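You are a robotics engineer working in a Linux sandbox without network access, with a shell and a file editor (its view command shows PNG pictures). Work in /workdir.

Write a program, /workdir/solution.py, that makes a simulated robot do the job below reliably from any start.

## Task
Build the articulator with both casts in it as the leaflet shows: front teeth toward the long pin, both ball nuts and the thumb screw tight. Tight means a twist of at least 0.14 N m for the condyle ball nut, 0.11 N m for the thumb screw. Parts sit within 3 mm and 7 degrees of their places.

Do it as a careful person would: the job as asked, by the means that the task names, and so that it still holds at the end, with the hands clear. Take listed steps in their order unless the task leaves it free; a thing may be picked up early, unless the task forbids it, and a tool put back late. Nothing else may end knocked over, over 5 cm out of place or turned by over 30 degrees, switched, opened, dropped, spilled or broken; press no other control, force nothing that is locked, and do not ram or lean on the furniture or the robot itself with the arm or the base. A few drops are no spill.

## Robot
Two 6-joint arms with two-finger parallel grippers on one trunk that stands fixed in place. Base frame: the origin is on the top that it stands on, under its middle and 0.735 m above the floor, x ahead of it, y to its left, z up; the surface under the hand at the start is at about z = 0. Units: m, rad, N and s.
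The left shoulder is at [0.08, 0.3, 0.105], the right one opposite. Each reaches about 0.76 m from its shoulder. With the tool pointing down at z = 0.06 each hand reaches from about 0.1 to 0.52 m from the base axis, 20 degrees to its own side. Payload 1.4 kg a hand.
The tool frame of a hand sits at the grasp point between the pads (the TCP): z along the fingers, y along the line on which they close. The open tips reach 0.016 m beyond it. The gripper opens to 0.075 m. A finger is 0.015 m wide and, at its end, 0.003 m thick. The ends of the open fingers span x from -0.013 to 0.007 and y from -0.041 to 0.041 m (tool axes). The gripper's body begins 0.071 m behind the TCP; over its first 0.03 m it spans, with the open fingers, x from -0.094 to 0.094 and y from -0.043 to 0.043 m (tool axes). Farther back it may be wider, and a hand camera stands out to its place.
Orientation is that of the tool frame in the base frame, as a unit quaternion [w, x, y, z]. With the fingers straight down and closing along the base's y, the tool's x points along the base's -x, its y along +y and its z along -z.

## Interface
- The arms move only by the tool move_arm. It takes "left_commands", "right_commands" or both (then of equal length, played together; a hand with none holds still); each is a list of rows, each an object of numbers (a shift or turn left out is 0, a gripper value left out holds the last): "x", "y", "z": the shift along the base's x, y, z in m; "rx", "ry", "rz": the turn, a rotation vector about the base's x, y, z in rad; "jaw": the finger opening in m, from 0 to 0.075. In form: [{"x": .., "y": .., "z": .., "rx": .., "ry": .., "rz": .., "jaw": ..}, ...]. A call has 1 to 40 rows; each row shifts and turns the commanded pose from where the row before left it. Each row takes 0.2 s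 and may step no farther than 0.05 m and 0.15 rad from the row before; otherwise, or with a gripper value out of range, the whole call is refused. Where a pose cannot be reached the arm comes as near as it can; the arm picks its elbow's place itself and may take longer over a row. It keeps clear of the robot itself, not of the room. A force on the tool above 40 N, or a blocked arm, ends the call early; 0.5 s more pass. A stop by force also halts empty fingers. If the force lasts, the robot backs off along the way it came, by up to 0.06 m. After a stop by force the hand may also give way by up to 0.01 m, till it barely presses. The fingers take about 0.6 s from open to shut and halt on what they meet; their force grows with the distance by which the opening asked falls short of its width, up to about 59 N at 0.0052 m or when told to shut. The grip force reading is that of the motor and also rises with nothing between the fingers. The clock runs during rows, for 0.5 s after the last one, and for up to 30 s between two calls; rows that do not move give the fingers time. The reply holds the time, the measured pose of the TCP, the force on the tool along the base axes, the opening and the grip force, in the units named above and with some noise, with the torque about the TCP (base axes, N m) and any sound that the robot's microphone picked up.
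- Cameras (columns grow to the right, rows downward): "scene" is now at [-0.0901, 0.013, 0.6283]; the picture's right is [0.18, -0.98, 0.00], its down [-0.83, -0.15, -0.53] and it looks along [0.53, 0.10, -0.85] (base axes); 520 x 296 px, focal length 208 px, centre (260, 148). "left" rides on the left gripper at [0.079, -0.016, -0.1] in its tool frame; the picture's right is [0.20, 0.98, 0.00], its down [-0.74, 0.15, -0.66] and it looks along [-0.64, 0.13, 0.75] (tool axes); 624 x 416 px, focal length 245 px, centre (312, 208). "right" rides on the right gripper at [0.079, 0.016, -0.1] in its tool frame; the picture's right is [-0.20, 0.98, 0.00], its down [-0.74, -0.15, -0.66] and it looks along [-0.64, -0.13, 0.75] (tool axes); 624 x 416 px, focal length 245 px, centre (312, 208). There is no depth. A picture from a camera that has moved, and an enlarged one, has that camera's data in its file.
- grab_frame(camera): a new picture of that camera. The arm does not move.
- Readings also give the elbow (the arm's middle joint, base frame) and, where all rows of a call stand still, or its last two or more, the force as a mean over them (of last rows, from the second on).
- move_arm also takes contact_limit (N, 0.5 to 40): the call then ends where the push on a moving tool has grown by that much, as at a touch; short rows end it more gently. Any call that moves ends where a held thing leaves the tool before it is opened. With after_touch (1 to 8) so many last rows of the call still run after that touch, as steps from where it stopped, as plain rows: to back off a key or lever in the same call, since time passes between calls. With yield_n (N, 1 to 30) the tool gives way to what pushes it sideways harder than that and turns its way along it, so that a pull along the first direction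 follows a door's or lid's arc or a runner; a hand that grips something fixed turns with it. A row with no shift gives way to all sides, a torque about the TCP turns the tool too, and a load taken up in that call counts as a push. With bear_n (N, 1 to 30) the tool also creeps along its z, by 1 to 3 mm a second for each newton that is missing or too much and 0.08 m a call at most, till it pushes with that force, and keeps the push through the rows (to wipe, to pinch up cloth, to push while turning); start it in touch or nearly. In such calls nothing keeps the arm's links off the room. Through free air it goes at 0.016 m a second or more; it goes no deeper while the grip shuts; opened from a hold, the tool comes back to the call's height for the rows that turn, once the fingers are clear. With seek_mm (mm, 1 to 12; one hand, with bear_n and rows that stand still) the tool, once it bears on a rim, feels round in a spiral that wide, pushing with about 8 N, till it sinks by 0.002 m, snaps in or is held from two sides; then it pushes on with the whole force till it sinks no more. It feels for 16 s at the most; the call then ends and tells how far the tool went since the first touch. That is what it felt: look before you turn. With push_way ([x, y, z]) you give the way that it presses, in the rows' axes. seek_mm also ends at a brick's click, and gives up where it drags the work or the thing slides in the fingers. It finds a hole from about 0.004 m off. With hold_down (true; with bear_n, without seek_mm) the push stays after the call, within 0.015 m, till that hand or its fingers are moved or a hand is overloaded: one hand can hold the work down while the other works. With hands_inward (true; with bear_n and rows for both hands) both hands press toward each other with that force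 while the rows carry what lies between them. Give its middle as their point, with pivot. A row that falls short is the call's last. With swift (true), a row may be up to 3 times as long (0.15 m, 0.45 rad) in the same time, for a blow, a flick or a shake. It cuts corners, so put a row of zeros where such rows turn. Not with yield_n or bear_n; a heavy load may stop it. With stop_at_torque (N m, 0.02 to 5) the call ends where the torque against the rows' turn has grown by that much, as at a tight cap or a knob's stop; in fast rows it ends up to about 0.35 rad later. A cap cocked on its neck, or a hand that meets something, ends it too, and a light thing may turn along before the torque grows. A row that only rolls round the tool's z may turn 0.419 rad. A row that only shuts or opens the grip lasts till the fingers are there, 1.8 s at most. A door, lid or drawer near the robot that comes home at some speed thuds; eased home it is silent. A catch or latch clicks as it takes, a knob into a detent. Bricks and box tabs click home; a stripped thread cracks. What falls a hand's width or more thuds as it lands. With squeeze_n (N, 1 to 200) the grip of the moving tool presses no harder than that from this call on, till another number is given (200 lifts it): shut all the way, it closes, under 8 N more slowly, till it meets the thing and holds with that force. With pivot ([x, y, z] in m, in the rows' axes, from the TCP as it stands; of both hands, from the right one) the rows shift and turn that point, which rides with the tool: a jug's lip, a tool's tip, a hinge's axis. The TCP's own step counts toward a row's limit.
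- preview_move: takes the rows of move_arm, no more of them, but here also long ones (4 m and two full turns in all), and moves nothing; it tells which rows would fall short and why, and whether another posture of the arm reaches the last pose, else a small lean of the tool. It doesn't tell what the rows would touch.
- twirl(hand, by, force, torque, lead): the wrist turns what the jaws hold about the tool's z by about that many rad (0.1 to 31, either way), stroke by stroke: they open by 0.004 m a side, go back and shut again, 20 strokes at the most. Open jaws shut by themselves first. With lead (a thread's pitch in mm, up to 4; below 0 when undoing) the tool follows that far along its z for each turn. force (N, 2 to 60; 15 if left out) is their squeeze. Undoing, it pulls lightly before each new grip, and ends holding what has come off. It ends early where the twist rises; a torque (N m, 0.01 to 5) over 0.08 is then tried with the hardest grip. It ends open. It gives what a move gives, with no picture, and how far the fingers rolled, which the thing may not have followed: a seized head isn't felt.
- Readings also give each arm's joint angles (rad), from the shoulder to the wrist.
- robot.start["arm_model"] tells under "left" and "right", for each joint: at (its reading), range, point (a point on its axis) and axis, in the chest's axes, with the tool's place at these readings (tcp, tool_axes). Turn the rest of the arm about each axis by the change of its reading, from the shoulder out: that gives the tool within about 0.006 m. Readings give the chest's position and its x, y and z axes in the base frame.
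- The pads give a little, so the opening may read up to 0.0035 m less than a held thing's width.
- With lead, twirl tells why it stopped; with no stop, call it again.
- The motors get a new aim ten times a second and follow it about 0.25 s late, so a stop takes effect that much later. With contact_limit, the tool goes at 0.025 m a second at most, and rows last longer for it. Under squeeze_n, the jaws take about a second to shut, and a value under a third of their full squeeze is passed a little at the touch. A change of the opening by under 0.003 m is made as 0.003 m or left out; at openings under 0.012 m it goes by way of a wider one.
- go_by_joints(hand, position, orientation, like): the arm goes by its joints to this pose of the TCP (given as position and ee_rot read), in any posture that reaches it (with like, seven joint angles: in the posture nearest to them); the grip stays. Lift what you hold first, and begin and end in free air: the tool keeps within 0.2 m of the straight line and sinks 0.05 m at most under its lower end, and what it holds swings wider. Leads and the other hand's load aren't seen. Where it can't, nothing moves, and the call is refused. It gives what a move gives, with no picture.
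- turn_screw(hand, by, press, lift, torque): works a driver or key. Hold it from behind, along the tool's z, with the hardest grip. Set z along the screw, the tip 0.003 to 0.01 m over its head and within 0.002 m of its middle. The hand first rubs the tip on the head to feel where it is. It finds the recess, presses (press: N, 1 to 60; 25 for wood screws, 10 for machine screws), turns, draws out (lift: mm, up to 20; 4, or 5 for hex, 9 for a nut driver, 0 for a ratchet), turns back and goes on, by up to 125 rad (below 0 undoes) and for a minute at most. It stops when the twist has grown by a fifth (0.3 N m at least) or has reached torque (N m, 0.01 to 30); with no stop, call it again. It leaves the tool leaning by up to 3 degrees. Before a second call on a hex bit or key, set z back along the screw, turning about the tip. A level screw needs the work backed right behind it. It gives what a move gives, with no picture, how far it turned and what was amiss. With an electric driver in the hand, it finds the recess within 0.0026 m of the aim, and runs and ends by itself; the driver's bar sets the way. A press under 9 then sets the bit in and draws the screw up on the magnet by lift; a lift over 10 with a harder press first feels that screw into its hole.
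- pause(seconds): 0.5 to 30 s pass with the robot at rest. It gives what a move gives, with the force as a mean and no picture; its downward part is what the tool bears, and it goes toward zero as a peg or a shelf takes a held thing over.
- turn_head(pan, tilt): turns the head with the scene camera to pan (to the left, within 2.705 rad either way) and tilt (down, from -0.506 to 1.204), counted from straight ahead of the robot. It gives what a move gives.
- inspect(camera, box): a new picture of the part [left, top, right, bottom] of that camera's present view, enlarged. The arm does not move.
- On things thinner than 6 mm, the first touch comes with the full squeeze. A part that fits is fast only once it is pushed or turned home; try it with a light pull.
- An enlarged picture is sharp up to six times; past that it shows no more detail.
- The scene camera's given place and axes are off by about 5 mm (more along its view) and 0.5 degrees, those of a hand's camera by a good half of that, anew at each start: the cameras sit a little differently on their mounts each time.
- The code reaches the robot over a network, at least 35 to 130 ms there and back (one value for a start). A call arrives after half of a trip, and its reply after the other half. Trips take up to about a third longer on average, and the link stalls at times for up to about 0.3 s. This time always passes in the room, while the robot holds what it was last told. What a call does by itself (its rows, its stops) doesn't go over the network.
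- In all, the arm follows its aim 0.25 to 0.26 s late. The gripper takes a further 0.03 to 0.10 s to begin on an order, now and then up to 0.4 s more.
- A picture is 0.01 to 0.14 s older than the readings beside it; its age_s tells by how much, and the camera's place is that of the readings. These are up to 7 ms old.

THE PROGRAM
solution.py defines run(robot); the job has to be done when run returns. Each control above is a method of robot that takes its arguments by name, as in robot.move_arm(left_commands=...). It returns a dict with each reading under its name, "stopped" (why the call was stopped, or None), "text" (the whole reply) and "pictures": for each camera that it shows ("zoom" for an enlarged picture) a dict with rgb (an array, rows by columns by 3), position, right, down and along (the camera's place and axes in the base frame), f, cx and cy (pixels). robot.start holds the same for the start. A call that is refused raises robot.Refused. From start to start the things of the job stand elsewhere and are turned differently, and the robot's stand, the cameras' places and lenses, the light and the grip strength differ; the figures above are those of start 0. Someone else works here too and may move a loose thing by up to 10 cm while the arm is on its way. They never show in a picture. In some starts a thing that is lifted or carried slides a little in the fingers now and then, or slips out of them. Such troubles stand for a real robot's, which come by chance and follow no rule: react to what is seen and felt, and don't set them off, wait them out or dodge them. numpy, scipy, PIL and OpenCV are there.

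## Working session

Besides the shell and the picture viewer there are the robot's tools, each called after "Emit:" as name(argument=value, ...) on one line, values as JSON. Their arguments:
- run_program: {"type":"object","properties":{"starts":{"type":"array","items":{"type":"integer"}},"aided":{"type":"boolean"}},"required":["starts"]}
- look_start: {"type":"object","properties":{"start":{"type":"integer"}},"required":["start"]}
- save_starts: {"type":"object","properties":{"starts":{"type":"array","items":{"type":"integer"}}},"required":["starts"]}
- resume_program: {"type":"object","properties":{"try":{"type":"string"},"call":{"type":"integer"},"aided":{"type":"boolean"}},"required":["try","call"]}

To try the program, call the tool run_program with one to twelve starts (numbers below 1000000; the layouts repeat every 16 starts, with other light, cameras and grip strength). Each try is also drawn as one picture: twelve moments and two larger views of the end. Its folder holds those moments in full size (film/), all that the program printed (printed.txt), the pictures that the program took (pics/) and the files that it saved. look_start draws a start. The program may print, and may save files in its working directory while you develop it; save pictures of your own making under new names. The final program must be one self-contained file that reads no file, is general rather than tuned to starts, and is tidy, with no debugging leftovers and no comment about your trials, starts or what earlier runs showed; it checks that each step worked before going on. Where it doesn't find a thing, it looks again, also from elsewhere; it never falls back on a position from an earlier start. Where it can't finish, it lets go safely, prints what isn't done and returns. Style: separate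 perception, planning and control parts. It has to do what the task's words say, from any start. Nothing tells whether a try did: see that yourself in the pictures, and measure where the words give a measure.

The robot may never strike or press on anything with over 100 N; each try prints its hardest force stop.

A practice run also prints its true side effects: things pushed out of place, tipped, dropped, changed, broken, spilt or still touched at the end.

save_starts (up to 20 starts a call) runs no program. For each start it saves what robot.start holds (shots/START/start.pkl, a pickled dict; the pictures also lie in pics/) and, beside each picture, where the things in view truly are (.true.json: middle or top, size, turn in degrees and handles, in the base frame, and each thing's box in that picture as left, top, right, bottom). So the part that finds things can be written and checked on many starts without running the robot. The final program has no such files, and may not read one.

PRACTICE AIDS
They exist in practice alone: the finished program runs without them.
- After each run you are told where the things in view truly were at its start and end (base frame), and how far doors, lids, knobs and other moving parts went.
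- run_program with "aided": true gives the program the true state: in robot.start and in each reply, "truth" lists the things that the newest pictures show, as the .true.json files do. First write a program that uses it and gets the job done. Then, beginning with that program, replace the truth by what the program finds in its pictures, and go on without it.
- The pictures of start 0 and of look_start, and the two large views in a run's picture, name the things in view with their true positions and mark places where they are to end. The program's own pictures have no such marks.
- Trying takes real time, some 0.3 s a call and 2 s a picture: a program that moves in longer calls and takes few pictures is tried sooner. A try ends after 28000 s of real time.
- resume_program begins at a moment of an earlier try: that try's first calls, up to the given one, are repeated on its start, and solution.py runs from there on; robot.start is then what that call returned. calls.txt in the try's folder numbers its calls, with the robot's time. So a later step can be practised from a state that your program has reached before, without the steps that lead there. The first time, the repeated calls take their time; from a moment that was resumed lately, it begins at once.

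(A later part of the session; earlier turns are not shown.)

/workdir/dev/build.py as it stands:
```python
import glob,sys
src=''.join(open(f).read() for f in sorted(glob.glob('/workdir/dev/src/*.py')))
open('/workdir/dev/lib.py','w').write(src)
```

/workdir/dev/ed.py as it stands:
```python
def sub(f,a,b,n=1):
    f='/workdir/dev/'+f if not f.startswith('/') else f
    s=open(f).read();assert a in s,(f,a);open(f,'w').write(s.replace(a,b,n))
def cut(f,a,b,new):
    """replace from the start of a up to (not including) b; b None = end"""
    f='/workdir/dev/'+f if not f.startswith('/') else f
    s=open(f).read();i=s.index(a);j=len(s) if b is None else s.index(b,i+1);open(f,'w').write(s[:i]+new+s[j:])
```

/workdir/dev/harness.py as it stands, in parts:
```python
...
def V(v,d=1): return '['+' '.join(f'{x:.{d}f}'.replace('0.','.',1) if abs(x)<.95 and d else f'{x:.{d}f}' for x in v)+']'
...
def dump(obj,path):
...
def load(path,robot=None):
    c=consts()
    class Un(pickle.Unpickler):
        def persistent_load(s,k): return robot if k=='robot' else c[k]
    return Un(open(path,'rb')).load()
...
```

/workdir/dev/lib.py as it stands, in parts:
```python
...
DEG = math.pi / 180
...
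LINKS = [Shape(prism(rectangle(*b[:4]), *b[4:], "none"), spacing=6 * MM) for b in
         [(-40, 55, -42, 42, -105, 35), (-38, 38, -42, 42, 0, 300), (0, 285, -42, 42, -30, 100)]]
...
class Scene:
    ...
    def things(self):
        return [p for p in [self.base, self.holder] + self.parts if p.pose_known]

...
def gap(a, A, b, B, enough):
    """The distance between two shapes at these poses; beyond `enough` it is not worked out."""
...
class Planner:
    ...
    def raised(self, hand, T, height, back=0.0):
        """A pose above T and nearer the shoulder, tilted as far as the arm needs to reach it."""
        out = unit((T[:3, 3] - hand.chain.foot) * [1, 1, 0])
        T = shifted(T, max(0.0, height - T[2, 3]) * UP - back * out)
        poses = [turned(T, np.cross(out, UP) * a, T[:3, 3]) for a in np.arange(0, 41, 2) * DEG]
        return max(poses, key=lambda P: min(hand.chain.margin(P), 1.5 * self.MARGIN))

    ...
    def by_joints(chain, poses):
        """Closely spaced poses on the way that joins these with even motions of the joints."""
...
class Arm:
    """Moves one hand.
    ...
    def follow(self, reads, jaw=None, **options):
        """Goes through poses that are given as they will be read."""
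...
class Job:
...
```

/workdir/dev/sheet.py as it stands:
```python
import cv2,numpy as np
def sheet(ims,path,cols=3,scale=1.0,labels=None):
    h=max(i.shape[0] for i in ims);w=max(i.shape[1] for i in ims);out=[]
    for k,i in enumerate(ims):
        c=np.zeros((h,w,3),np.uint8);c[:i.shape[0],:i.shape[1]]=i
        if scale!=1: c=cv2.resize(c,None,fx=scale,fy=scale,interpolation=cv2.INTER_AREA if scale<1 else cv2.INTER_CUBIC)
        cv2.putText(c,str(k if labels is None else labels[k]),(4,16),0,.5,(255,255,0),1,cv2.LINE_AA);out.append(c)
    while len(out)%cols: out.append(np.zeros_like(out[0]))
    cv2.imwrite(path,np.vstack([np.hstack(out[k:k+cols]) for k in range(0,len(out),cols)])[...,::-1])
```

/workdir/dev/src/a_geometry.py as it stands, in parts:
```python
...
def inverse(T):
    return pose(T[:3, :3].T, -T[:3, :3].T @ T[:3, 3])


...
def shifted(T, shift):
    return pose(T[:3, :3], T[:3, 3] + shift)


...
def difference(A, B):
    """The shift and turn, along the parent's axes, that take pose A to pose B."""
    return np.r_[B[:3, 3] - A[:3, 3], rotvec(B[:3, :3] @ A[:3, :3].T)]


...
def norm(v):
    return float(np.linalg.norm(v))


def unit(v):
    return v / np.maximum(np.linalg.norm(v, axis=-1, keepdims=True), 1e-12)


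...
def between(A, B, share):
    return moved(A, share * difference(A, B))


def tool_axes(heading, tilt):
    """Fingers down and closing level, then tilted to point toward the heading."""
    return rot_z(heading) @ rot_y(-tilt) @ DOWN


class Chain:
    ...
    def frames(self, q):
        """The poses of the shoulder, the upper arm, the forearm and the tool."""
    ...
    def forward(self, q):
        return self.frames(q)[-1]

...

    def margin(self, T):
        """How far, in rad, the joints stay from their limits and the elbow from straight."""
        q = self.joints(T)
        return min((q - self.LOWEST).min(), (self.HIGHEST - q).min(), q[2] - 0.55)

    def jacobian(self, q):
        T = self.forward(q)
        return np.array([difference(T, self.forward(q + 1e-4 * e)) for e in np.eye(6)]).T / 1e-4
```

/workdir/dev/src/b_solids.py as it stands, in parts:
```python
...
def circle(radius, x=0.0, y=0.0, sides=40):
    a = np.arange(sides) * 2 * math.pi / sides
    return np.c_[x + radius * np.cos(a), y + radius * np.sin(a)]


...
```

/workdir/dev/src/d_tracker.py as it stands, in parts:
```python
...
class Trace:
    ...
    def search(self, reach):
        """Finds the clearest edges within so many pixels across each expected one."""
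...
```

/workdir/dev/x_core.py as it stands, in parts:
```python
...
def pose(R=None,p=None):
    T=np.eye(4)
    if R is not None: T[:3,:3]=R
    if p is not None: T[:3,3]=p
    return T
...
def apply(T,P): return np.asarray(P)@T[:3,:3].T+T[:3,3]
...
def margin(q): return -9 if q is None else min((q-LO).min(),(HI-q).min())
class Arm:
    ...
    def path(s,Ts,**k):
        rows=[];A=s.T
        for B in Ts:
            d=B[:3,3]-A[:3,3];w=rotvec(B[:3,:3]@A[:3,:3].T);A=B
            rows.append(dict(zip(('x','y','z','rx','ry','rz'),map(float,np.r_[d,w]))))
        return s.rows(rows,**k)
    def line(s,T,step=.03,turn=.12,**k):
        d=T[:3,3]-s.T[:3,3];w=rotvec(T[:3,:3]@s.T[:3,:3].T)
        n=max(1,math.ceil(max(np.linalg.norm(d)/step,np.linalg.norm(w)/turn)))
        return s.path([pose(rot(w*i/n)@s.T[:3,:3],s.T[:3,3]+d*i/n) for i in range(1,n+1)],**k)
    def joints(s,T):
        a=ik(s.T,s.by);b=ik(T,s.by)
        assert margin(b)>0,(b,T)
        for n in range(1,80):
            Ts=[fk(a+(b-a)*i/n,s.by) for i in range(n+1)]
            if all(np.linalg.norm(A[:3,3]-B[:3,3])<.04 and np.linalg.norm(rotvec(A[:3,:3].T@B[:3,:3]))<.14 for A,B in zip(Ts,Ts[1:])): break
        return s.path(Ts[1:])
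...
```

```bash
cd /workdir; echo --- 23; awk '$1>=882 && $1<=900 || $1>=941 && $1<950' runs/017_start23/log.txt | cut -c1-230; echo --- 29; awk '$1>=97 && $1<=121 || $1<29' runs/017_start29/log.txt | grep -v "^ " | cut -c1-200
```

```text
--- 23
882 1263s   look r 3 0.93 [.5 -.4 .8]   base [.6 1.2 .9]
882 1263s == after place upper arm [-.9 -.3 .1 .1 .2 .1]
882 1263s == checkpoint pick incisal pin
882 1263s   grasp right tilt 30 heading -10 turn 60 width 15
883 1269s    m r=20 [1.7 2.2 9.5 .9 -1.0 -.2] F [1 1 2] T -0.02 w 30.4 0  
885 1269s   look r 2 0.94 [-.1 -.3 -.3]  
886 1270s    m r=4 [-.2 .0 1.2 .5 -.3 -.2] F [1 -2 2] T 0.01 w 30.4 0  
887 1272s    m r=11 [-.6 -.1 7.2 .4 -.5 -.1] F [1 -2 3] T 0.04 w 30.4 0  right OUT: row 2 (row 2: the arm would meet the robot's body; short by 0.005 m and 0.0 rad)
889 1272s   look r 2 0.94 [.3 -.3 -.5]  
890 1273s    m r=11 [.2 .2 9.7 .5 -.3 -.1] F [1 -2 1] T 0.0 w 30.4 0  right OUT: row 1 (row 1: the arm would meet the robot's body; short by 0.005 m and 0.0 rad)
892 1273s   look r 2 0.94 [-.0 -.2 .1]  
893 1274s    m r=11 [.2 -.0 9.8 .5 -.4 -.1] F [0 -1 1] T 0.03 w 30.4 0  right OUT: row 1 (row 1: the arm would meet the robot's body; short by 0.005 m and 0.0 rad)
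895 1274s   look r 2 0.94 [-.0 -.1 .0]  
896 1276s    m squeeze=40.0 r=2 [1.1 -1.0 .5 -.2 -.2 -.1] F [0 0 1] T -0.01 w 0.0 23  
897 1278s    m r=7 [.7 -1.0 -2.7 -.1 .1 -.1] F [-1 1 -2] T -0.04 w 0.0 23  
899 1278s   look r 2 0.93 [-.8 .4 .9] load 0.55/326 mv 1.4,2.2 {'incisal pin': (0.55, 326)} base [-.8 .7 .6]
899 1278s == checkpoint place incisal pin
900 1283s    m r=19 [-.4 -2.0 -.6 -.4 -.8 -.3] F [-2 -3 -3] T 0.02 w 0.0 23  
941 1318s   look r 3 0.85 [-.3 -.0 .0]  {'upper cast': (0.56, 221), 'incisal pin': (0.27, 309)}
941 1318s == after place incisal pin [.5 1.0 -3.4 .1 -.1 .0]
941 1318s == checkpoint pick thumb screw
941 1318s   grasp right tilt 20 heading 20 turn 0 width 25
942 1323s    m r=17 [12.1 8.0 6.7 .3 -.6 1.6] F [3 1 3] T -0.05 w 39.0 0  right OUT: row 15 (row 15: the arm would meet the robot's body; short by 0.004 m and 0.0 rad)
943 1324s    m r=3 [11.9 8.0 6.8 .4 -.7 1.6] F [0 1 1] T -0.03 w 39.0 0  right OUT: row 1 (row 1: the arm would meet the robot's body; short by 0.008 m and 0.017 rad)
944 1325s    m r=3 [11.9 8.0 6.8 .4 -.7 1.6] F [1 0 1] T -0.04 w 39.0 0  right OUT: row 1 (row 1: the arm would meet the robot's body; short by 0.008 m and 0.017 rad)
944 1325s y", line 6, in run
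--- 29
1 4s    m l=19 [1.7 -1.4 -1.0 -.2 .2 -.3] F [2 2 2] T 0.01 w 75.0 0  
2 7s    m r=10 [-1.2 .3 .1 -.0 .5 .1] F [5 -2 3] T -0.03 w 75.0 0  
3 8s    turn_head pan=0.2 tilt=1.0 [1.3 -1.2 -1.1 -.4 .2 -.3] F [1 0 -0] T -0.02 w 75.0 0  
14 21s    m r=20 [-.9 -1.9 1.6 -.0 .0 .0] F [-1 -3 -3] T 0.1 w 75.0 0  
15 21s   look r 1 0.89 [.3 8.9 .1]  {'lower plate': (0.61, 55)}
19 24s    m r=9 [2.9 1.8 .3 -.0 -.2 .2] F [0 1 2] T 0.01 w 75.0 0  
20 24s   look r 1 0.92 [-1.0 -1.5 .2]  
22 29s    m r=15 [-2.8 1.6 -.8 -.1 .4 -.1] F [3 -1 2] T -0.07 w 75.0 0  
23 33s    m l=19 [1.0 -.0 1.3 -.1 -.1 .2] F [1 -0 -0] T 0.04 w 75.0 0  
24 33s   look l 1 0.89 [2.6 2.2 -1.9]  
25 36s    m l=8 [-.3 -1.8 .0 .2 .1 -.6] F [3 -2 2] T -0.06 w 75.0 0  
26 36s   look l 1 0.90 [.9 -4.8 -.7]  
27 39s    m l=8 [-2.1 .8 -1.5 .2 .2 -.0] F [-1 -1 -2] T -0.03 w 75.0 0  
28 39s   look l 1 0.88 [1.1 -.9 .2]  {'pillar': (0.34, 29)}
28 39s known 16
28 39s == checkpoint pick pillar
28 39s   grasp left tilt 20 heading 37 turn 300 width 20
97 120s   look l 3 0.96 [-.5 -.6 -.1]  
97 120s == after place pillar [.4 -.1 .1 .2 .5 .0]
97 120s == checkpoint pick pillar
97 120s   grasp left tilt 20 heading 34 turn 300 width 20
98 129s    m l=33 [-.2 -1.1 3.5 -.2 -.2 .2] F [-1 -1 -0] T 0.03 w 33.8 0  
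100 129s   look l 2 0.07 [.0 .0 .0]  {'pillar': (0.08, 290)}
101 131s    m l=3 [-.4 .4 -3.5 -.5 -.0 .4] F [4 4 1] T 0.04 w 33.8 0  
102 134s    m l=13 [.1 1.0 .4 -.1 -.2 .1] F [-3 -3 -1] T 0.0 w 33.8 0  
103 136s    m l=10 [-.6 1.0 .5 -.1 -.1 .1] F [-1 -1 -1] T -0.01 w 33.8 0  
104 139s    m l=10 [1.1 .5 -.6 .1 -.1 -.2] F [3 2 1] T -0.01 w 33.8 0  
106 139s   look l 2 0.13 [.0 .0 .0]  {'pillar': (0.13, 299)}
107 142s    m l=10 [-.3 -.5 -1.1 -.3 .2 .0] F [-3 -2 -1] T 0.0 w 33.8 0  
108 145s    m l=10 [-.2 .2 1.6 -.0 .0 .1] F [-3 -3 -1] T 0.01 w 33.8 0  
109 147s    m l=10 [-.0 1.2 -1.6 .0 .0 .0] F [-1 -1 -0] T -0.04 w 33.8 0  
111 147s   look l 2 0.12 [.0 .0 .0]  {'pillar': (0.13, 260)}
112 150s    m l=10 [.3 -.2 1.2 .1 -.1 -.2] F [0 -0 -0] T 0.0 w 33.8 0  
113 153s    m l=10 [.2 -.2 -1.0 .0 .0 -.1] F [1 1 1] T 0.02 w 33.8 0  
114 156s    m l=10 [-.6 .1 -1.1 .0 -.1 .0] F [-3 -3 -1] T 0.01 w 33.8 0  
116 156s   look l 2 0.12 [.0 .0 .0]  {'pillar': (0.12, 259)}
117 158s    m squeeze=40.0 l=2 [-.1 .2 -.2 .0 -.0 .0] F [-1 -1 -1] T 0.03 w 0.0 25  
118 160s    m l=5 [1.6 -.4 1.3 .2 -.4 .0] F [3 3 1] T -0.05 w 0.0 25  
120 160s   look l 2 0.07 [.0 .0 .0] load 0.06/200 mv 0.0,0.0 {'pillar': (0.06, 200)}
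120 160s == checkpoint place pillar
121 166s    m l=27 [-.4 .8 1.1 .2 .2 .3] F [2 -0 1] T 0.0 w 0.0 24  
```

```bash
cd /workdir/dev; cat > t1.py <<'EOF'
from harness import *
job,n,extra=load('/workdir/runs/017_start29/ck/0028.pkl')
S=job.scene
for p in S.things(): print(p.name,V(p.position*1e3,0),V(apply(inverse(S.board.T),p.position)*1e3,0))
EOF
python3 t1.py; python3 -c "
import cv2
a=cv2.imread('/workdir/runs/017_start29/ov/0028.jpg');b=cv2.imread('/workdir/runs/017_start29/ov/0100.jpg')
import numpy as np
cv2.imwrite('/workdir/pics/a.png',np.hstack([a,b[:,:624]]))"
```

```text
base [337 128 8] [-1 -0 -0]
holder [292 -219 8] [-81 -341 0]
pillar [236 429 8] [-71 309 0]
pillar [442 612 8] [153 471 0]
cross bar [423 428 16] [115 290 8]
ball nut [328 423 8] [20 295 -0]
ball nut [322 478 8] [20 350 -0]
incisal table [283 -134 8] [-81 -256 0]
lower plate [243 359 8] [-71 239 0]
lower cast [342 279 8] [20 149 0]
wax bite [430 288 8] [108 150 -0]
upper cast [247 260 13] [-76 140 5]
upper plate [485 -8 16] [133 -151 8]
upper arm [418 -176 16] [50 -311 8]
incisal pin [293 -244 8] [-82 -366 -0]
thumb screw [288 -194 21] [-81 -316 13]
```

View /workdir/pics/a.png

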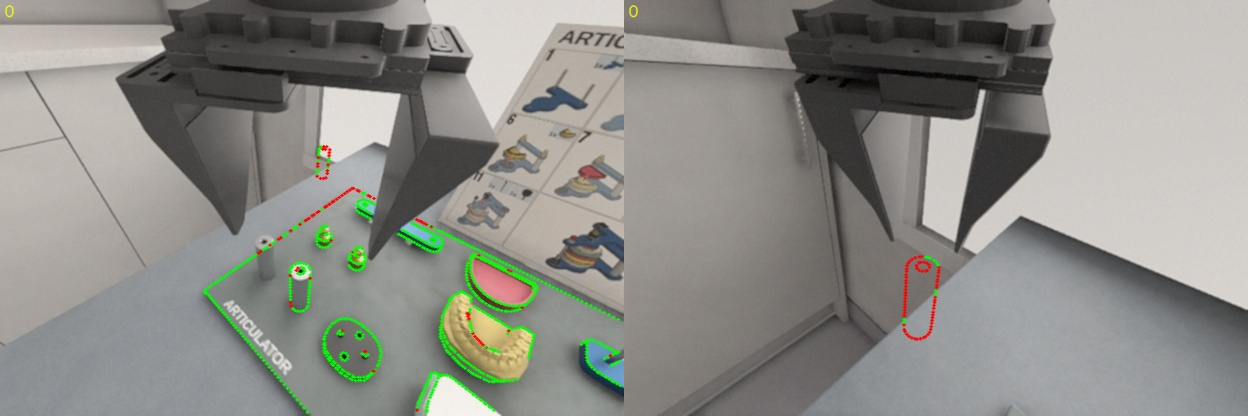

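```bash
cd /workdir; cat > solution.py <<'EOF'
import sys; sys.path.insert(0,'/workdir/dev')
from harness import *
import json
def run(robot):
    J=Job(robot);rng=np.random.default_rng(1);out=[]
    for hand,arm in J.arms.items():
        way=[hand.read,J.planner.raised(hand,hand.read,.19,.02),hand.chain.forward(J.PARK[hand.side])]
        arm.follow(J.planner.by_joints(hand.chain,way)[::-2][::-1])
    for hand,arm in J.arms.items():
        s=1 if hand.side=='left' else -1
        for k in range(110):
            swing=s*rng.uniform(-65,65)*DEG;tilt=rng.uniform(0,45)*DEG;hd=swing+rng.choice([0,0,1])*rng.uniform(-80,80)*DEG+rng.uniform(-20,20)*DEG;z=rng.uniform(.02,.22)
            Ts=[pose(tool_axes(hd,tilt),np.r_[hand.chain.foot[:2]+r*np.array([math.cos(swing),math.sin(swing)]),z]) for r in np.arange(.26,.09,-.005)]
            if hand.chain.margin(Ts[0])<.05: continue
            a,b=hand.chain.joints(arm.command),hand.chain.joints(Ts[0])
            Ts=[hand.chain.forward(a+(b-a)*i/5) for i in range(1,5)]+Ts
            rows=[dict(zip(Arm.AXES,difference(A,B).tolist())) for A,B in zip([arm.command]+Ts,Ts)]
            try: t=robot.preview_move(**{hand.side+'_commands':rows})['text']
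            except robot.Refused as e: t='refused '+str(e)
            out.append((hand.side,Ts,t))
    pickle.dump(out,open('prev.pkl','wb'));print(len(out))
EOF
```

```text
(no output)
```

Emit:
run_program(starts=[23], aided=true)

```text
start 23: the program ran to its end; ended at 20 s after 216 calls; force stops 0; side effects: none; picture: runs/018_start23/film.png
truly, at the start (base frame, m): pillar middle [0.348, 0.393, 0.038], turned -100.0 degrees; pillar middle [0.338, 0.339, 0.038], turned -100.0 degrees; cross bar middle [0.517, 0.288, 0.021], turned -100.0 degrees; incisal table middle [0.231, -0.216, 0.014], turned -100.0 degrees; lower mounting plate middle [0.326, 0.27, 0.015], turned -100.0 degrees; lower cast middle [0.397, 0.166, 0.025], turned -100.0 degrees; wax bite middle [0.486, 0.151, 0.014], turned -100.0 degrees; upper cast middle [0.302, 0.173, 0.029], turned -100.0 degrees; upper mounting plate middle [0.459, -0.149, 0.021], turned -100.0 degrees; upper arm middle [0.357, -0.294, 0.025], turned -100.0 degrees; incisal pin middle [0.213, -0.325, 0.064], turned -100.0 degrees; condyle ball nut middle [0.434, 0.363, 0.023], turned -100.0 degrees; condyle ball nut middle [0.424, 0.309, 0.023], turned -100.0 degrees; thumb screw middle [0.221, -0.275, 0.038], turned -100.0 degrees; articulator base middle [0.364, 0.02, 0.055], turned -100.0 degrees; articulator work board middle [0.368, 0.019, 0.019], turned -100.0 degrees
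truly, at the end (base frame, m): pillar middle [0.348, 0.393, 0.038], turned -100.0 degrees; pillar middle [0.338, 0.339, 0.038], turned -100.0 degrees; cross bar middle [0.517, 0.288, 0.021], turned -100.0 degrees; incisal table middle [0.231, -0.216, 0.014], turned -100.0 degrees; lower mounting plate middle [0.326, 0.27, 0.015], turned -100.0 degrees; lower cast middle [0.397, 0.166, 0.025], turned -100.0 degrees; wax bite middle [0.486, 0.151, 0.014], turned -100.0 degrees; upper cast middle [0.302, 0.173, 0.029], turned -100.0 degrees; upper mounting plate middle [0.459, -0.149, 0.021], turned -100.0 degrees; upper arm middle [0.357, -0.294, 0.025], turned -100.0 degrees; incisal pin middle [0.213, -0.325, 0.064], turned -100.0 degrees; condyle ball nut middle [0.434, 0.363, 0.023], turned -100.0 degrees; condyle ball nut middle [0.424, 0.309, 0.023], turned -100.0 degrees; thumb screw middle [0.221, -0.275, 0.038], turned -100.0 degrees
214
```

```bash
cd /workdir/dev; ls ../runs | tail -2; python3 - <<'EOF'
import pickle
o=pickle.load(open('/workdir/runs/018_start23/prev.pkl','rb'))
for x in o[:3]: print(x[2][:500],'\n')
EOF
```

```text
017_start29
018_start23
left hand would fall short: row 15, 16, 17, 18, 19, 20, 21, 22, 23, 24, 25, 26, 27, 28, 29, 30, 31, 32, 33, 34, 35, 36, 37, 38 (row 15: the arm would meet the robot's body; short by 0.008 m and 0.0 rad; no clear posture reaches the last pose from here; it does with the tool turned by [0.314, 0.349, 0.244] rad about the base axes) 

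every row is in reach 

left hand would fall short: row 20, 21, 22, 23, 24, 25, 26, 27, 28, 29, 30, 31, 32, 33, 34, 35, 36, 37, 38 (row 20: the arm would meet the robot's body; short by 0.004 m and 0.0 rad; no clear posture reaches the last pose from here) 
```

```bash
cd /workdir/dev; cat > t_self.py <<'EOF'
from harness import *
import re
job,n,_=load('/workdir/runs/017_start23/ck/0027.pkl');H={h.side:h for h in job.scene.hands}
o=pickle.load(open('/workdir/runs/018_start23/prev.pkl','rb'))
D=[];why={}
for side,Ts,t in o:
    m=re.search(r'\(row (\d+): (.*?);',t);h=H[side]
    k=int(m.group(1))-1 if m else len(Ts);w=m.group(2) if m else t[:20];why[w]=why.get(w,0)+1
    if 'refused' in t: continue
    if k>=4: D.append((h,Ts[4:k],Ts[k] if 'body' in w else None))
if __name__=='__main__':
  print(why)
  for h,ok,bad in [d for d in D if d[2] is not None and d[1]][:45]:
    q=h.chain.joints(bad);F=h.chain.frames(q)
    print(h.side[0],V(q,2),f'r {norm((bad[:3,3]-h.chain.foot)[:2])*1e3:.0f} z {bad[2,3]*1e3:.0f}',[round(gap(h.wrist.shape,bad,LINKS[i],F[i],.1)*1e3) for i in(0,1)])
EOF
python3 t_self.py
```

```text
{"the arm would meet the robot's body": 110, 'every row is in reac': 68, 'joint 4 at its end (1 is at the shoulder)': 35, 'joint 6 at its end (1 is at the shoulder)': 1}
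l [.11 -.80 2.52 .69 -.14 -.16] r 210 z 105 [-12, -1]
l [.09 -.39 2.43 .83 -.01 -.03] r 185 z 47 [-5, 0]
l [-.27 -.50 2.38 1.12 -.07 -.43] r 140 z 76 [9, -15]
l [-.72 -.89 2.60 1.22 .74 1.25] r 130 z 75 [-13, -3]
l [-.57 -.94 2.38 0.98 -.29 -.32] r 170 z 145 [-2, -8]
l [1.00 -.68 2.32 1.54 -.48 -1.64] r 105 z 112 [9, 19]
l [-1.33 -.70 2.49 1.25 .49 1.36] r 125 z 72 [8, 11]
l [.32 -.76 2.63 .67 .18 .25] r 190 z 58 [-15, 5]
l [-1.51 -.65 2.49 1.31 .67 1.60] r 130 z 75 [10, 11]
l [-1.47 -.82 2.51 1.25 .47 1.15] r 115 z 76 [-6, 3]
l [-1.07 -.76 2.33 1.52 .50 1.46] r 100 z 116 [13, 14]
l [-.14 -.66 2.58 1.17 -.65 -1.49] r 135 z 53 [11, 14]
l [-.28 -.31 2.50 .71 -.02 -.07] r 190 z 21 [-2, -2]
l [-.44 -.73 2.39 1.34 -.29 -1.09] r 110 z 96 [2, 10]
l [-.45 -.81 2.54 1.02 .18 .40] r 135 z 69 [-12, -6]
l [-.35 -.57 2.54 1.13 .04 .67] r 105 z 46 [5, 8]
l [.80 -.62 2.64 .56 -.07 -.10] r 205 z 42 [-12, 12]
l [.60 -.63 2.49 1.20 -.38 -1.35] r 130 z 63 [16, 18]
l [-.36 -.93 2.48 .84 .17 .18] r 185 z 124 [-14, -8]
l [-.14 -.85 2.36 1.21 -.27 -.54] r 130 z 121 [8, -15]
l [-.59 -.78 2.53 .73 .09 .11] r 200 z 93 [-14, -5]
l [-.54 -.34 2.36 1.02 -.02 -.19] r 160 z 58 [-1, -7]
l [-.89 -.51 2.57 .62 -.08 -.16] r 205 z 40 [-7, 11]
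l [.65 -.72 2.39 1.00 -.21 -.38] r 170 z 106 [-6, -11]
l [.38 -.39 2.37 1.04 -.03 -.25] r 155 z 63 [2, -11]
l [-.18 -.40 2.55 .63 -.05 -.13] r 200 z 24 [-3, 9]
l [-.78 -.80 2.47 .79 -.28 -.33] r 200 z 113 [-12, -5]
l [.78 -.68 2.79 .35 -.23 -.28] r 215 z 25 [-8, 40]
l [-1.74 -.85 2.52 1.37 .75 1.43] r 120 z 90 [-14, -8]
l [.78 -.42 2.36 1.15 .00 .07] r 130 z 70 [17, -17]
l [-.27 -.89 2.83 .47 .07 .07] r 195 z 33 [-25, 30]
l [-.90 -.67 2.38 1.33 .13 .88] r 105 z 93 [2, 12]
l [-.93 -.55 2.61 .61 -.18 -.33] r 200 z 36 [-12, 15]
l [.74 -.56 2.49 1.15 .08 .90] r 120 z 56 [11, 14]
l [.29 -.68 2.29 1.37 -.00 -.00] r 95 z 116 [24, -19]
l [.73 -.79 2.50 .71 -.04 -.05] r 210 z 108 [-9, -1]
l [.31 -.54 2.34 1.04 -.06 -.21] r 165 z 91 [7, -5]
l [-.61 -1.00 2.72 .78 .40 .48] r 165 z 59 [-17, 3]
l [-.03 -.77 2.33 1.29 -.09 -.29] r 110 z 115 [20, -23]
l [.32 -.52 2.38 0.98 -.02 -.07] r 170 z 80 [-4, -5]
l [.32 -.50 2.34 1.08 -.04 -.19] r 155 z 84 [11, -9]
l [.28 -.74 2.49 .75 -.26 -.33] r 205 z 99 [-12, -5]
l [-.06 -.76 2.70 .51 -.20 -.23] r 210 z 53 [-14, 22]
l [.72 -.57 2.33 1.38 -.00 -.55] r 95 z 99 [11, -5]
l [.67 -1.04 2.29 1.35 -.19 -.30] r 95 z 145 [19, -20]
```

```bash
cd /workdir/dev; export OMP_NUM_THREADS=1 OPENBLAS_NUM_THREADS=1; cat > t_self2.py <<'EOF'
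from t_self import *
from scipy.optimize import least_squares
def fr(h,T):
    F=h.chain.frames(h.chain.joints(T));return inverse(F[0])@T,inverse(F[1])@T
B=np.array([fr(h,between(ok[-1],bad,.5)) for h,ok,bad in D if bad is not None and ok])
OK=np.array([fr(h,T) for h,ok,bad in D for T in ok[-1::-3]])
BAD=np.array([fr(h,bad) for h,ok,bad in D if bad is not None])
print(len(B),len(OK),len(BAD))
def clear(x,M,all=False):
    P=np.array([[x[0],0,x[1]],[x[2],0,x[3]],[x[4],x[5],x[6]],[x[4],-x[5],x[6]]])*MM;r=np.array([x[7],x[8],x[9],x[9]])*MM
    out=[]
    for j,(cx,lo,hi,R) in enumerate(((x[10],-105,x[11],x[12]),(0,0,264,0))):
        p=np.einsum('nij,kj->nki',M[:,j,:3,:3],P)+M[:,j,None,:3,3]
        p[...,2]-=np.clip(p[...,2],lo*MM,hi*MM);p[...,0]-=cx*MM
        out.append(np.linalg.norm(p,axis=2)-r-R*MM)
    out=np.concatenate(out,1)/MM
    return out if all else out.min(1)
best=None;rng=np.random.default_rng(0)
x0=np.array([-44,-150,-60,-85,-44,40,-85,90,90,70,10,0,10.])
for t in range(30):
    s=least_squares(lambda x:np.r_[clear(x,B),np.minimum(0,clear(x,OK))*.5,np.maximum(0,clear(x,BAD))*2,(x-x0)*.02],x0+rng.normal(0,15,13))
    if best is None or s.cost<best.cost: best=s
x=best.x.round();print(x,best.cost,np.percentile(clear(x,B),[0,5,50,95,100]),clear(x,BAD).max(),clear(x,OK).min(),np.bincount(clear(x,B,True).argmin(1)))
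EOF
python3 t_self2.py
```

```text
110 1941 110
[ 52. -89.  27. -52. -11.  48. -57.  68.  69.  68. 106.  45. -52.] 3345.638337762823 [-18.4 -11.   -1.3   5.8  10.1] 8.979411466740707 -16.940152974913435 [49 23  1  0 20  1 10  6]
```

```bash
cd /workdir/dev; export OMP_NUM_THREADS=1 OPENBLAS_NUM_THREADS=1; cat > t_self2.py <<'EOF'
from t_self import *
from scipy.optimize import least_squares
np.set_printoptions(precision=3)
def fr(h,T):
    q=h.chain.joints(T);return np.r_[q[2],1,q[1],q[3],q[4]**2,1-math.cos(q[5]),q[3]**2]
B=np.array([fr(h,between(ok[-1],bad,.5)) for h,ok,bad in D if bad is not None and ok])
OK=np.array([fr(h,T) for h,ok,bad in D for T in ok[-1::-3]])
BAD=np.array([fr(h,bad) for h,ok,bad in D if bad is not None])
rng=np.random.default_rng(0)
for K,cols in((1,[1,2,3,4,5,6]),(1,[1,3,4,5,6]),(1,[1,3,5]),(2,[1,2,3,4,5]),(2,[1,3,4,5])):
    def clear(x,M): return (M[:,cols]@x.reshape(K,-1).T).min(1)-M[:,0]
    best=None
    for t in range(20):
        x0=rng.normal(0,.2,(K,len(cols)));x0[:,0]+=2.6
        s=least_squares(lambda x:np.r_[clear(x,B),np.minimum(0,clear(x,OK))*.5,np.maximum(0,clear(x,BAD))*2,x*.005],x0.ravel())
        if best is None or s.cost<best.cost: best=s
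    x=best.x.round(2);print(cols,x,round(best.cost,4),np.percentile(clear(x,B),[0,5,50,95,100]),clear(x,BAD).max().round(3),clear(x,OK).min().round(3))
EOF
python3 t_self2.py
```

```text
[1, 2, 3, 4, 5, 6] [ 2.94 -0.06 -0.74  0.06  0.17  0.16] 0.3681 [-0.189 -0.141 -0.005  0.054  0.103] 0.1 -0.181
[1, 3, 4, 5, 6] [ 2.99 -0.78  0.14  0.14  0.18] 0.3809 [-0.211 -0.15  -0.011  0.043  0.085] 0.081 -0.202
[1, 3, 5] [ 2.85 -0.46  0.24] 0.4138 [-0.227 -0.144 -0.016  0.039  0.088] 0.083 -0.219
[1, 2, 3, 4, 5] [ 3.19 -0.03 -0.62  0.28 -0.02  2.8  -0.09 -0.47 -0.44  0.8 ] 0.2778 [-0.207 -0.108  0.004  0.046  0.053] 0.049 -0.2
[1, 3, 4, 5] [ 2.84 -0.46 -0.15  0.76  3.19 -0.61  0.29 -0.02] 0.3031 [-0.218 -0.115 -0.003  0.043  0.061] 0.054 -0.21
```

```bash
cd /workdir/dev; export OMP_NUM_THREADS=1 OPENBLAS_NUM_THREADS=1; cat > t_self2.py <<'EOF'
from t_self import *
from scipy.optimize import least_squares
np.set_printoptions(precision=2)
E=[]
for side,Ts,t in o:
    m=re.search(r"\(row (\d+): the arm would meet the robot's body; short by (\S+) m",t);h=H[side]
    if m and int(m.group(1))>5:
        T=Ts[int(m.group(1))-1];out=unit((T[:3,3]-h.chain.foot)*[1,1,0]);E.append((h,shifted(T,out*float(m.group(2))),float(m.group(2))))
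print(np.bincount([round(e[2]*1e3) for e in E]))
import cv2
im=np.full((600,1200,3),255,np.uint8)
for h,T,_ in E:
    q=h.chain.joints(T);c=(0,0,255) if abs(q[5])>.8 else (0,160,0) if abs(q[5])>.3 else (0,0,0)
    cv2.circle(im,(int(q[3]*350),int(600-(q[2]-2.1)*700)),3,c,-1)
    p=apply(inverse(h.chain.frames(q)[0])@T,[-.044,0,-.085])
    cv2.circle(im,(int(700+math.hypot(*p[:2])*3000),int(500-p[2]*3000)),3,c,-1)
cv2.circle(im,(760,500),6,(255,0,0),1)
cv2.imwrite('/workdir/pics/a.png',im[::1,::1])
pickle.dump([(h.side,T) for h,T,_ in E],open('edge.pkl','wb'))
EOF
python3 t_self2.py
```

```text
[ 0  0  0  8 23 32 16 19 12]
```

View /workdir/pics/a.png

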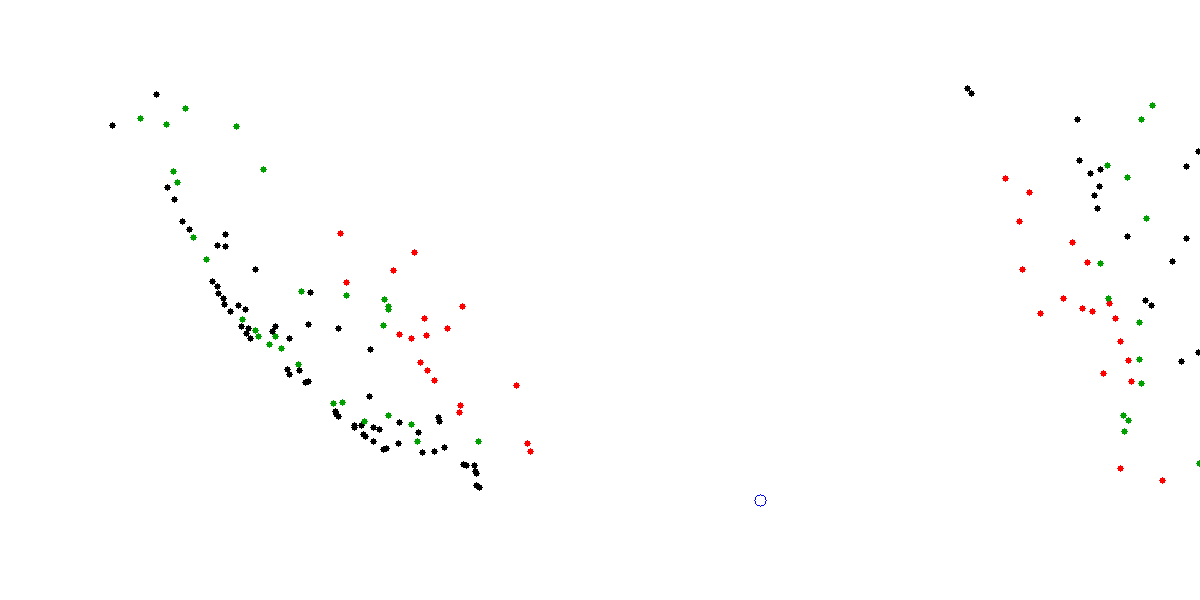

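```bash
cd /workdir/dev; export OMP_NUM_THREADS=1 OPENBLAS_NUM_THREADS=1; python3 - <<'EOF'
from ed import *
cut('src/a_geometry.py','    def margin(self, T):','    def jacobian','''    def margin(self, T):
        """How far, in rad, the joints stay from their limits.

        The elbow is kept from straight, and from folding the hand onto the upper arm.
        """
        q = self.joints(T)
        rolled = min(0.12, max(0.0, 0.17 * (abs(q[5]) - 0.4)))
        folded = min(2.76, 2.28 + 0.5 * (1.4 - q[3]) ** 2) + rolled
        return min((q - self.LOWEST).min(), (self.HIGHEST - q).min(), q[2] - 0.55, folded - q[2])

''')
EOF
python3 build.py; cat t_plan.py
```

```text
from fitlib import *
import sys,time
np.set_printoptions(precision=2,suppress=True,linewidth=170)
KIT={PILLAR:[(-70,310),(-70,365)],BAR:[(115,290)],TABLE:[(-79,-255)],LOWER_PLATE:[(-70,240)],LOWER_CAST:[(20,150)],WAX:[(108.3,150)],UPPER_CAST:[(-75,140)],UPPER_PLATE:[(133,-150)],UPPER_ARM:[(50.5,-310)],NUT:[(20,295),(20,350)],PIN:[(-79,-365)],SCREW:[(-79,-315)]}
def true_scene(st):
    start=pickle.load(open(f'/workdir/shots/{st}/start.pkl','rb'))
    th={t['name']:t for f in('scene','left','right') for t in json.load(open(f'/workdir/shots/{st}/pics/000_{f}.true.json'))['things']}
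    H=[Hand(s,start) for s in('left','right')];S=Scene(None,H)
    a=np.array(th['lower cast']['centre'][:2]);b=np.array(th['upper arm']['centre'][:2]);yaw=(th['lower cast']['yaw']+90)*DEG
    o=a-(rot_z(yaw)@[.018,.150,0])[:2]
    S.base.local=pose(rot_z(yaw),[*o,BOARD_TOP]);S.board.local=S.base.local.copy();S.base.pose_known=S.holder.pose_known=True
    S.holder.local=S.base.T@pose(None,[-.079,-.34,0]);K={k:list(v) for k,v in KIT.items()}
    for p in S.parts: x,y=K[p.kind].pop(0);p.local=S.base.T@pose(None,[x*MM,y*MM,p.kind.raised]);p.pose_known=True
    return S
if __name__=='__main__':
  for st in map(int,sys.argv[1:]):
    S=true_scene(st);P=Planner(S);out=[];t0=time.time()
    for p in S.parts:
        g=P.grasp(p)
        if g is None: out.append(f'{p.name}:NONE')
        else:
            T=S.seat(p)@pose(rot_z(g.turn))@g.hold;th=[(t.shape,t.T,0) for t in S.things()+[S.leaflet] if t is not p]
            out.append(f"{p.name[:2]+p.name[-3:]}:{g.hand.side[0]}{math.acos(-g.hold[2,2])/DEG:.0f}w{g.grip.width*1e3:.0f}/{g.hand.chain.joints(T)[5]/DEG:.0f}/{P.room(g.hand,p.T@g.hold,g.opening,th)*1e3:.0f},{P.room(g.hand,T,g.grip.width+RELEASE,th)*1e3:.0f}")
        p.local=S.seat(p);p.fitted=True
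    print(st,' '.join(out),f'{time.time()-t0:.0f}s')
```

```bash
cd /workdir/dev; export OMP_NUM_THREADS=1 OPENBLAS_NUM_THREADS=1; (python3 t_plan.py 0 1 2 3 4 5 6 7 > /tmp/a.txt &  python3 t_plan.py 8 9 10 11 12 13 14 15 > /tmp/b.txt; wait); cat /tmp/a.txt /tmp/b.txt | awk '{print $1,$2,$7,$8,$11,$13,$14,$15,$16}'; grep -c NONE /tmp/a.txt /tmp/b.txt
```

```text
0 pilar:l25w20/2/17,11 inble:r5w28/10/13,3 loate:l0w46/-53/25,2 upast:l5w60/-54/23,8 uparm:l45w52/2/9,4 inpin:l50w15/-8/25,4 threw:l30w25/2/6,6 4s
1 pilar:l25w20/2/17,11 inble:r10w28/10/12,3 loate:l0w46/-53/25,2 upast:l5w60/-55/23,8 uparm:l45w52/1/9,4 inpin:l50w15/-8/25,4 threw:l30w25/1/6,6 4s
2 pilar:l30w20/1/18,11 inble:l20w28/21/15,3 loate:l0w46/-54/25,2 upast:l10w60/-57/25,8 uparm:r30w28/-57/6,9 inpin:l50w15/-9/25,4 threw:l35w25/1/6,6 4s
3 pilar:l15w20/-5/23,11 inble:l10w28/-9/11,3 lower waite:l20w60/-50/10,9 upate:l20w54/42/17,2 uparm:l35w52/12/17,4 inpin:r40w15/-12/25,4 threw:l25w25/11/6,6
4 pilar:l15w20/6/18,11 inble:l0w28/1/11,3 lower waite:l20w60/-55/10,9 cast:NONE upate:l20w54/38/17,2 uparm:l30w52/8/17,4 inpin:r45w15/-9/25,4
5 pilar:l20w20/5/25,11 inble:r10w28/11/12,3 loate:l0w46/-49/25,2 upast:l0w60/-49/14,9 uparm:l35w52/5/17,4 inpin:l45w15/-3/25,4 threw:l25w25/5/6,6 4s
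6 pilar:l20w20/-6/14,11 inble:r10w28/18/12,3 lower waite:l20w60/-50/10,9 upate:l25w54/43/25,2 uparm:l40w52/11/16,4 inpin:l45w15/4/25,4 threw:l30w25/11/6,6
7 pilar:l30w20/4/22,11 inble:l25w28/24/17,3 loate:l0w46/-52/25,2 upast:l10w60/-54/25,8 uparm:r25w28/-54/13,9 inpin:l55w15/-5/25,4 threw:l40w25/3/5,6 3s
8 pilar:l20w20/5/18,11 inble:r10w28/10/12,3 loate:l0w46/-49/25,2 upast:l0w60/-49/14,9 uparm:l40w52/5/16,4 inpin:l45w15/-4/25,4 threw:l30w25/5/6,6 4s
9 pilar:l20w20/1/17,11 inble:l15w28/-24/15,3 loate:l0w46/-54/25,2 upast:l5w60/-56/23,8 uparm:l40w52/0/16,4 inpin:l45w15/-10/25,4 threw:l30w25/0/6,6 4s
10 pilar:l15w20/-6/23,11 inble:l5w28/-8/11,3 lower waite:l20w60/-51/10,9 upate:l20w54/42/17,2 uparm:l30w52/12/17,4 inpin:r45w15/-10/25,4 threw:l20w25/11/5,6
11 pilar:l15w20/6/14,11 inble:l10w28/-15/11,3 loate:l0w46/-48/25,2 upast:r40w60/36/3,6 uparm:l35w52/7/17,4 inpin:l40w15/-1/25,4 threw:l25w25/6/6,6 4s
12 pilar:l20w20/6/25,11 inble:l15w28/-16/15,3 loate:l0w46/-48/25,2 upast:l0w60/-48/14,9 uparm:l40w52/6/16,4 inpin:l45w15/-2/25,4 threw:l30w25/6/6,6 4s
13 pilar:l20w20/7/14,11 inble:r10w28/17/12,3 loate:l0w46/-46/25,2 upast:l0w60/-46/14,9 uparm:l40w52/8/16,4 inpin:l45w15/0/25,4 threw:l30w25/8/6,6 4s
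14 pilar:l20w20/4/18,11 inble:l10w28/-17/11,3 loate:l0w46/-49/25,2 upper upate:l20w54/35/17,2 uparm:l35w52/5/17,4 inpin:l40w15/-3/25,4 threw:l25w25/5/6,6
15 pilar:l25w20/1/17,11 inble:l20w28/20/15,3 loate:l0w46/-55/25,2 upast:l5w60/-56/23,8 uparm:r30w28/-61/6,9 inpin:l50w15/-10/25,4 threw:l35w25/-0/6,6 3s
/tmp/a.txt:3
/tmp/b.txt:2
```

```bash
cd /workdir/dev; export OMP_NUM_THREADS=1 OPENBLAS_NUM_THREADS=1; cat > t_self3.py <<'EOF'
from t_self import *
E=[(H[s],T) for s,T in pickle.load(open('edge.pkl','rb'))]
im=np.full((700,1300,3),255,np.uint8)
def px(p): return (int(520+p[0]*2000),int(600+p[2]*2000))
def py(p): return (int(1150+p[0]*2000),int(350+p[1]*2000))
for p in np.r_[E[0][0].wrist.shape.cloud,FINGERS[1].cloud+[0,.0375,0],FINGERS[-1].cloud-[0,.0375,0]]:
    cv2.circle(im,px(p),1,(200,150,150),-1);cv2.circle(im,py(p),1,(200,150,150),-1)
for h,T in E:
    q=h.chain.joints(T);M=inverse(T)@h.chain.frames(q)[1];a,b=apply(M,[[0,0,0],[0,0,.12]])
    c=(0,0,255) if abs(a[1])>.08 else (0,160,0) if abs(a[1])>.04 else (0,0,0)
    cv2.circle(im,py(a),3,c,-1)
    if abs(a[1])<.08: cv2.circle(im,px(a),3,c,-1);cv2.line(im,px(a),px(b),(190,190,190),1)
cv2.imwrite('/workdir/pics/a.png',im)
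EOF
python3 t_self3.py
```

```text
(no output)
```

View /workdir/pics/a.png

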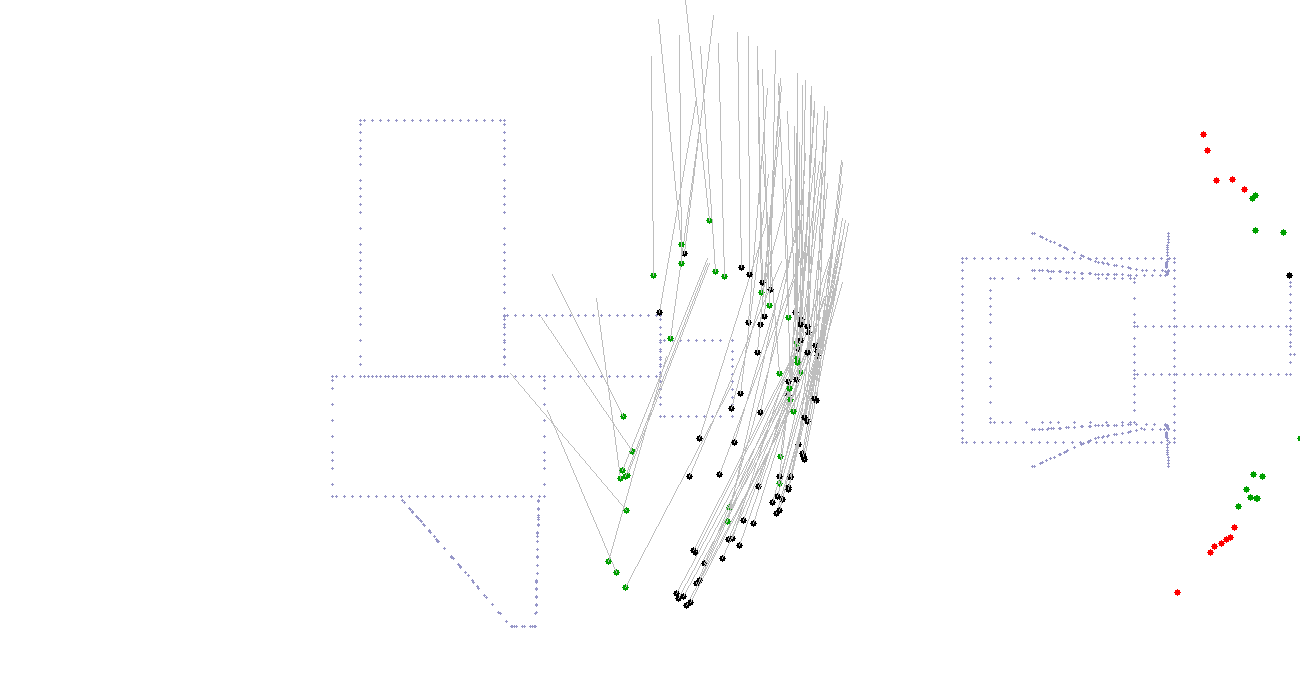

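```bash
cd /workdir/dev; export OMP_NUM_THREADS=1 OPENBLAS_NUM_THREADS=1; cat > t_self2.py <<'EOF'
from t_self import *
from scipy.optimize import least_squares
E=[(H[s],T) for s,T in pickle.load(open('edge.pkl','rb'))]
def fr(h,T):
    F=h.chain.frames(h.chain.joints(T));S=np.diag([1,-1. if h.side=='left' else 1,1,1]);return S@inverse(F[1])@T@S
B=np.array([fr(h,T) for h,T in E])
OK=np.array([fr(h,T) for h,ok,bad in D for T in ok[-2::-3]])
def clear(x,M,all=False):
    P=x[:K*4].reshape(K,4)*MM
    p=np.einsum('nij,kj->nki',M[:,:3,:3],P[:,:3])+M[:,None,:3,3]
    p[...,2]-=np.clip(p[...,2],x[-1]*MM,.264);p[...,1]-=np.clip(p[...,1],-abs(x[-2])*MM,abs(x[-2])*MM)
    out=(np.linalg.norm(p,axis=2)-P[:,3])/MM
    return out if all else out.min(1)
rng=np.random.default_rng(0)
for K in(2,3):
  best=None;x0=np.r_[[88,16,-111,60,40,0,-125,55,-20,0,-80,80.][:4*K],10,0]
  for t in range(25):
    s=least_squares(lambda x:np.r_[clear(x,B),np.minimum(0,clear(x,OK))*.5,(x-x0)*.03],x0+rng.normal(0,12,len(x0)))
    if best is None or s.cost<best.cost: best=s
  x=best.x.round();print(x,best.cost,np.percentile(clear(x,B),[0,5,50,95,100]),clear(x,OK).min(),np.bincount(clear(x,B,True).argmin(1)))
EOF
python3 t_self2.py
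```

```text
[ -43.    1. -238.  245.   40.    0. -125.   55.   45.  252.] 96.74485651562648 [-1.5 -0.5  0.6  1.9  2.9] -3.2116406786373006 [110]
[  88.   16. -111.   60.   40.    0. -125.   55.  -43.    1. -238.  245.   45.  252.] 90.01725714563798 [-1.5 -0.5  0.6  1.9  2.9] -3.2116406786373006 [  0   0 110]
```

```bash
cd /workdir/dev; export OMP_NUM_THREADS=1 OPENBLAS_NUM_THREADS=1; sed -i 's/x0+rng.normal(0,12,len(x0)))/x0+rng.uniform(-20,20,len(x0)),bounds=(x0-40,x0+40))/' t_self2.py; python3 t_self2.py
```

```text
[  88.   22. -128.   57.   13.    9.  -85.   95.   19.    6.] 2380.712940356681 [-11.   -6.3   0.1  13.4  34.9] -12.05802213497155 [86 24]
[  82.   18. -129.   66.    0.  -40. -165.   80.  -29.    5.  -71.  120.    0.   13.] 824.8509571584028 [-7.6 -6.2  0.5  5.3 13.6] -8.776906685312724 [85  3 22]
```

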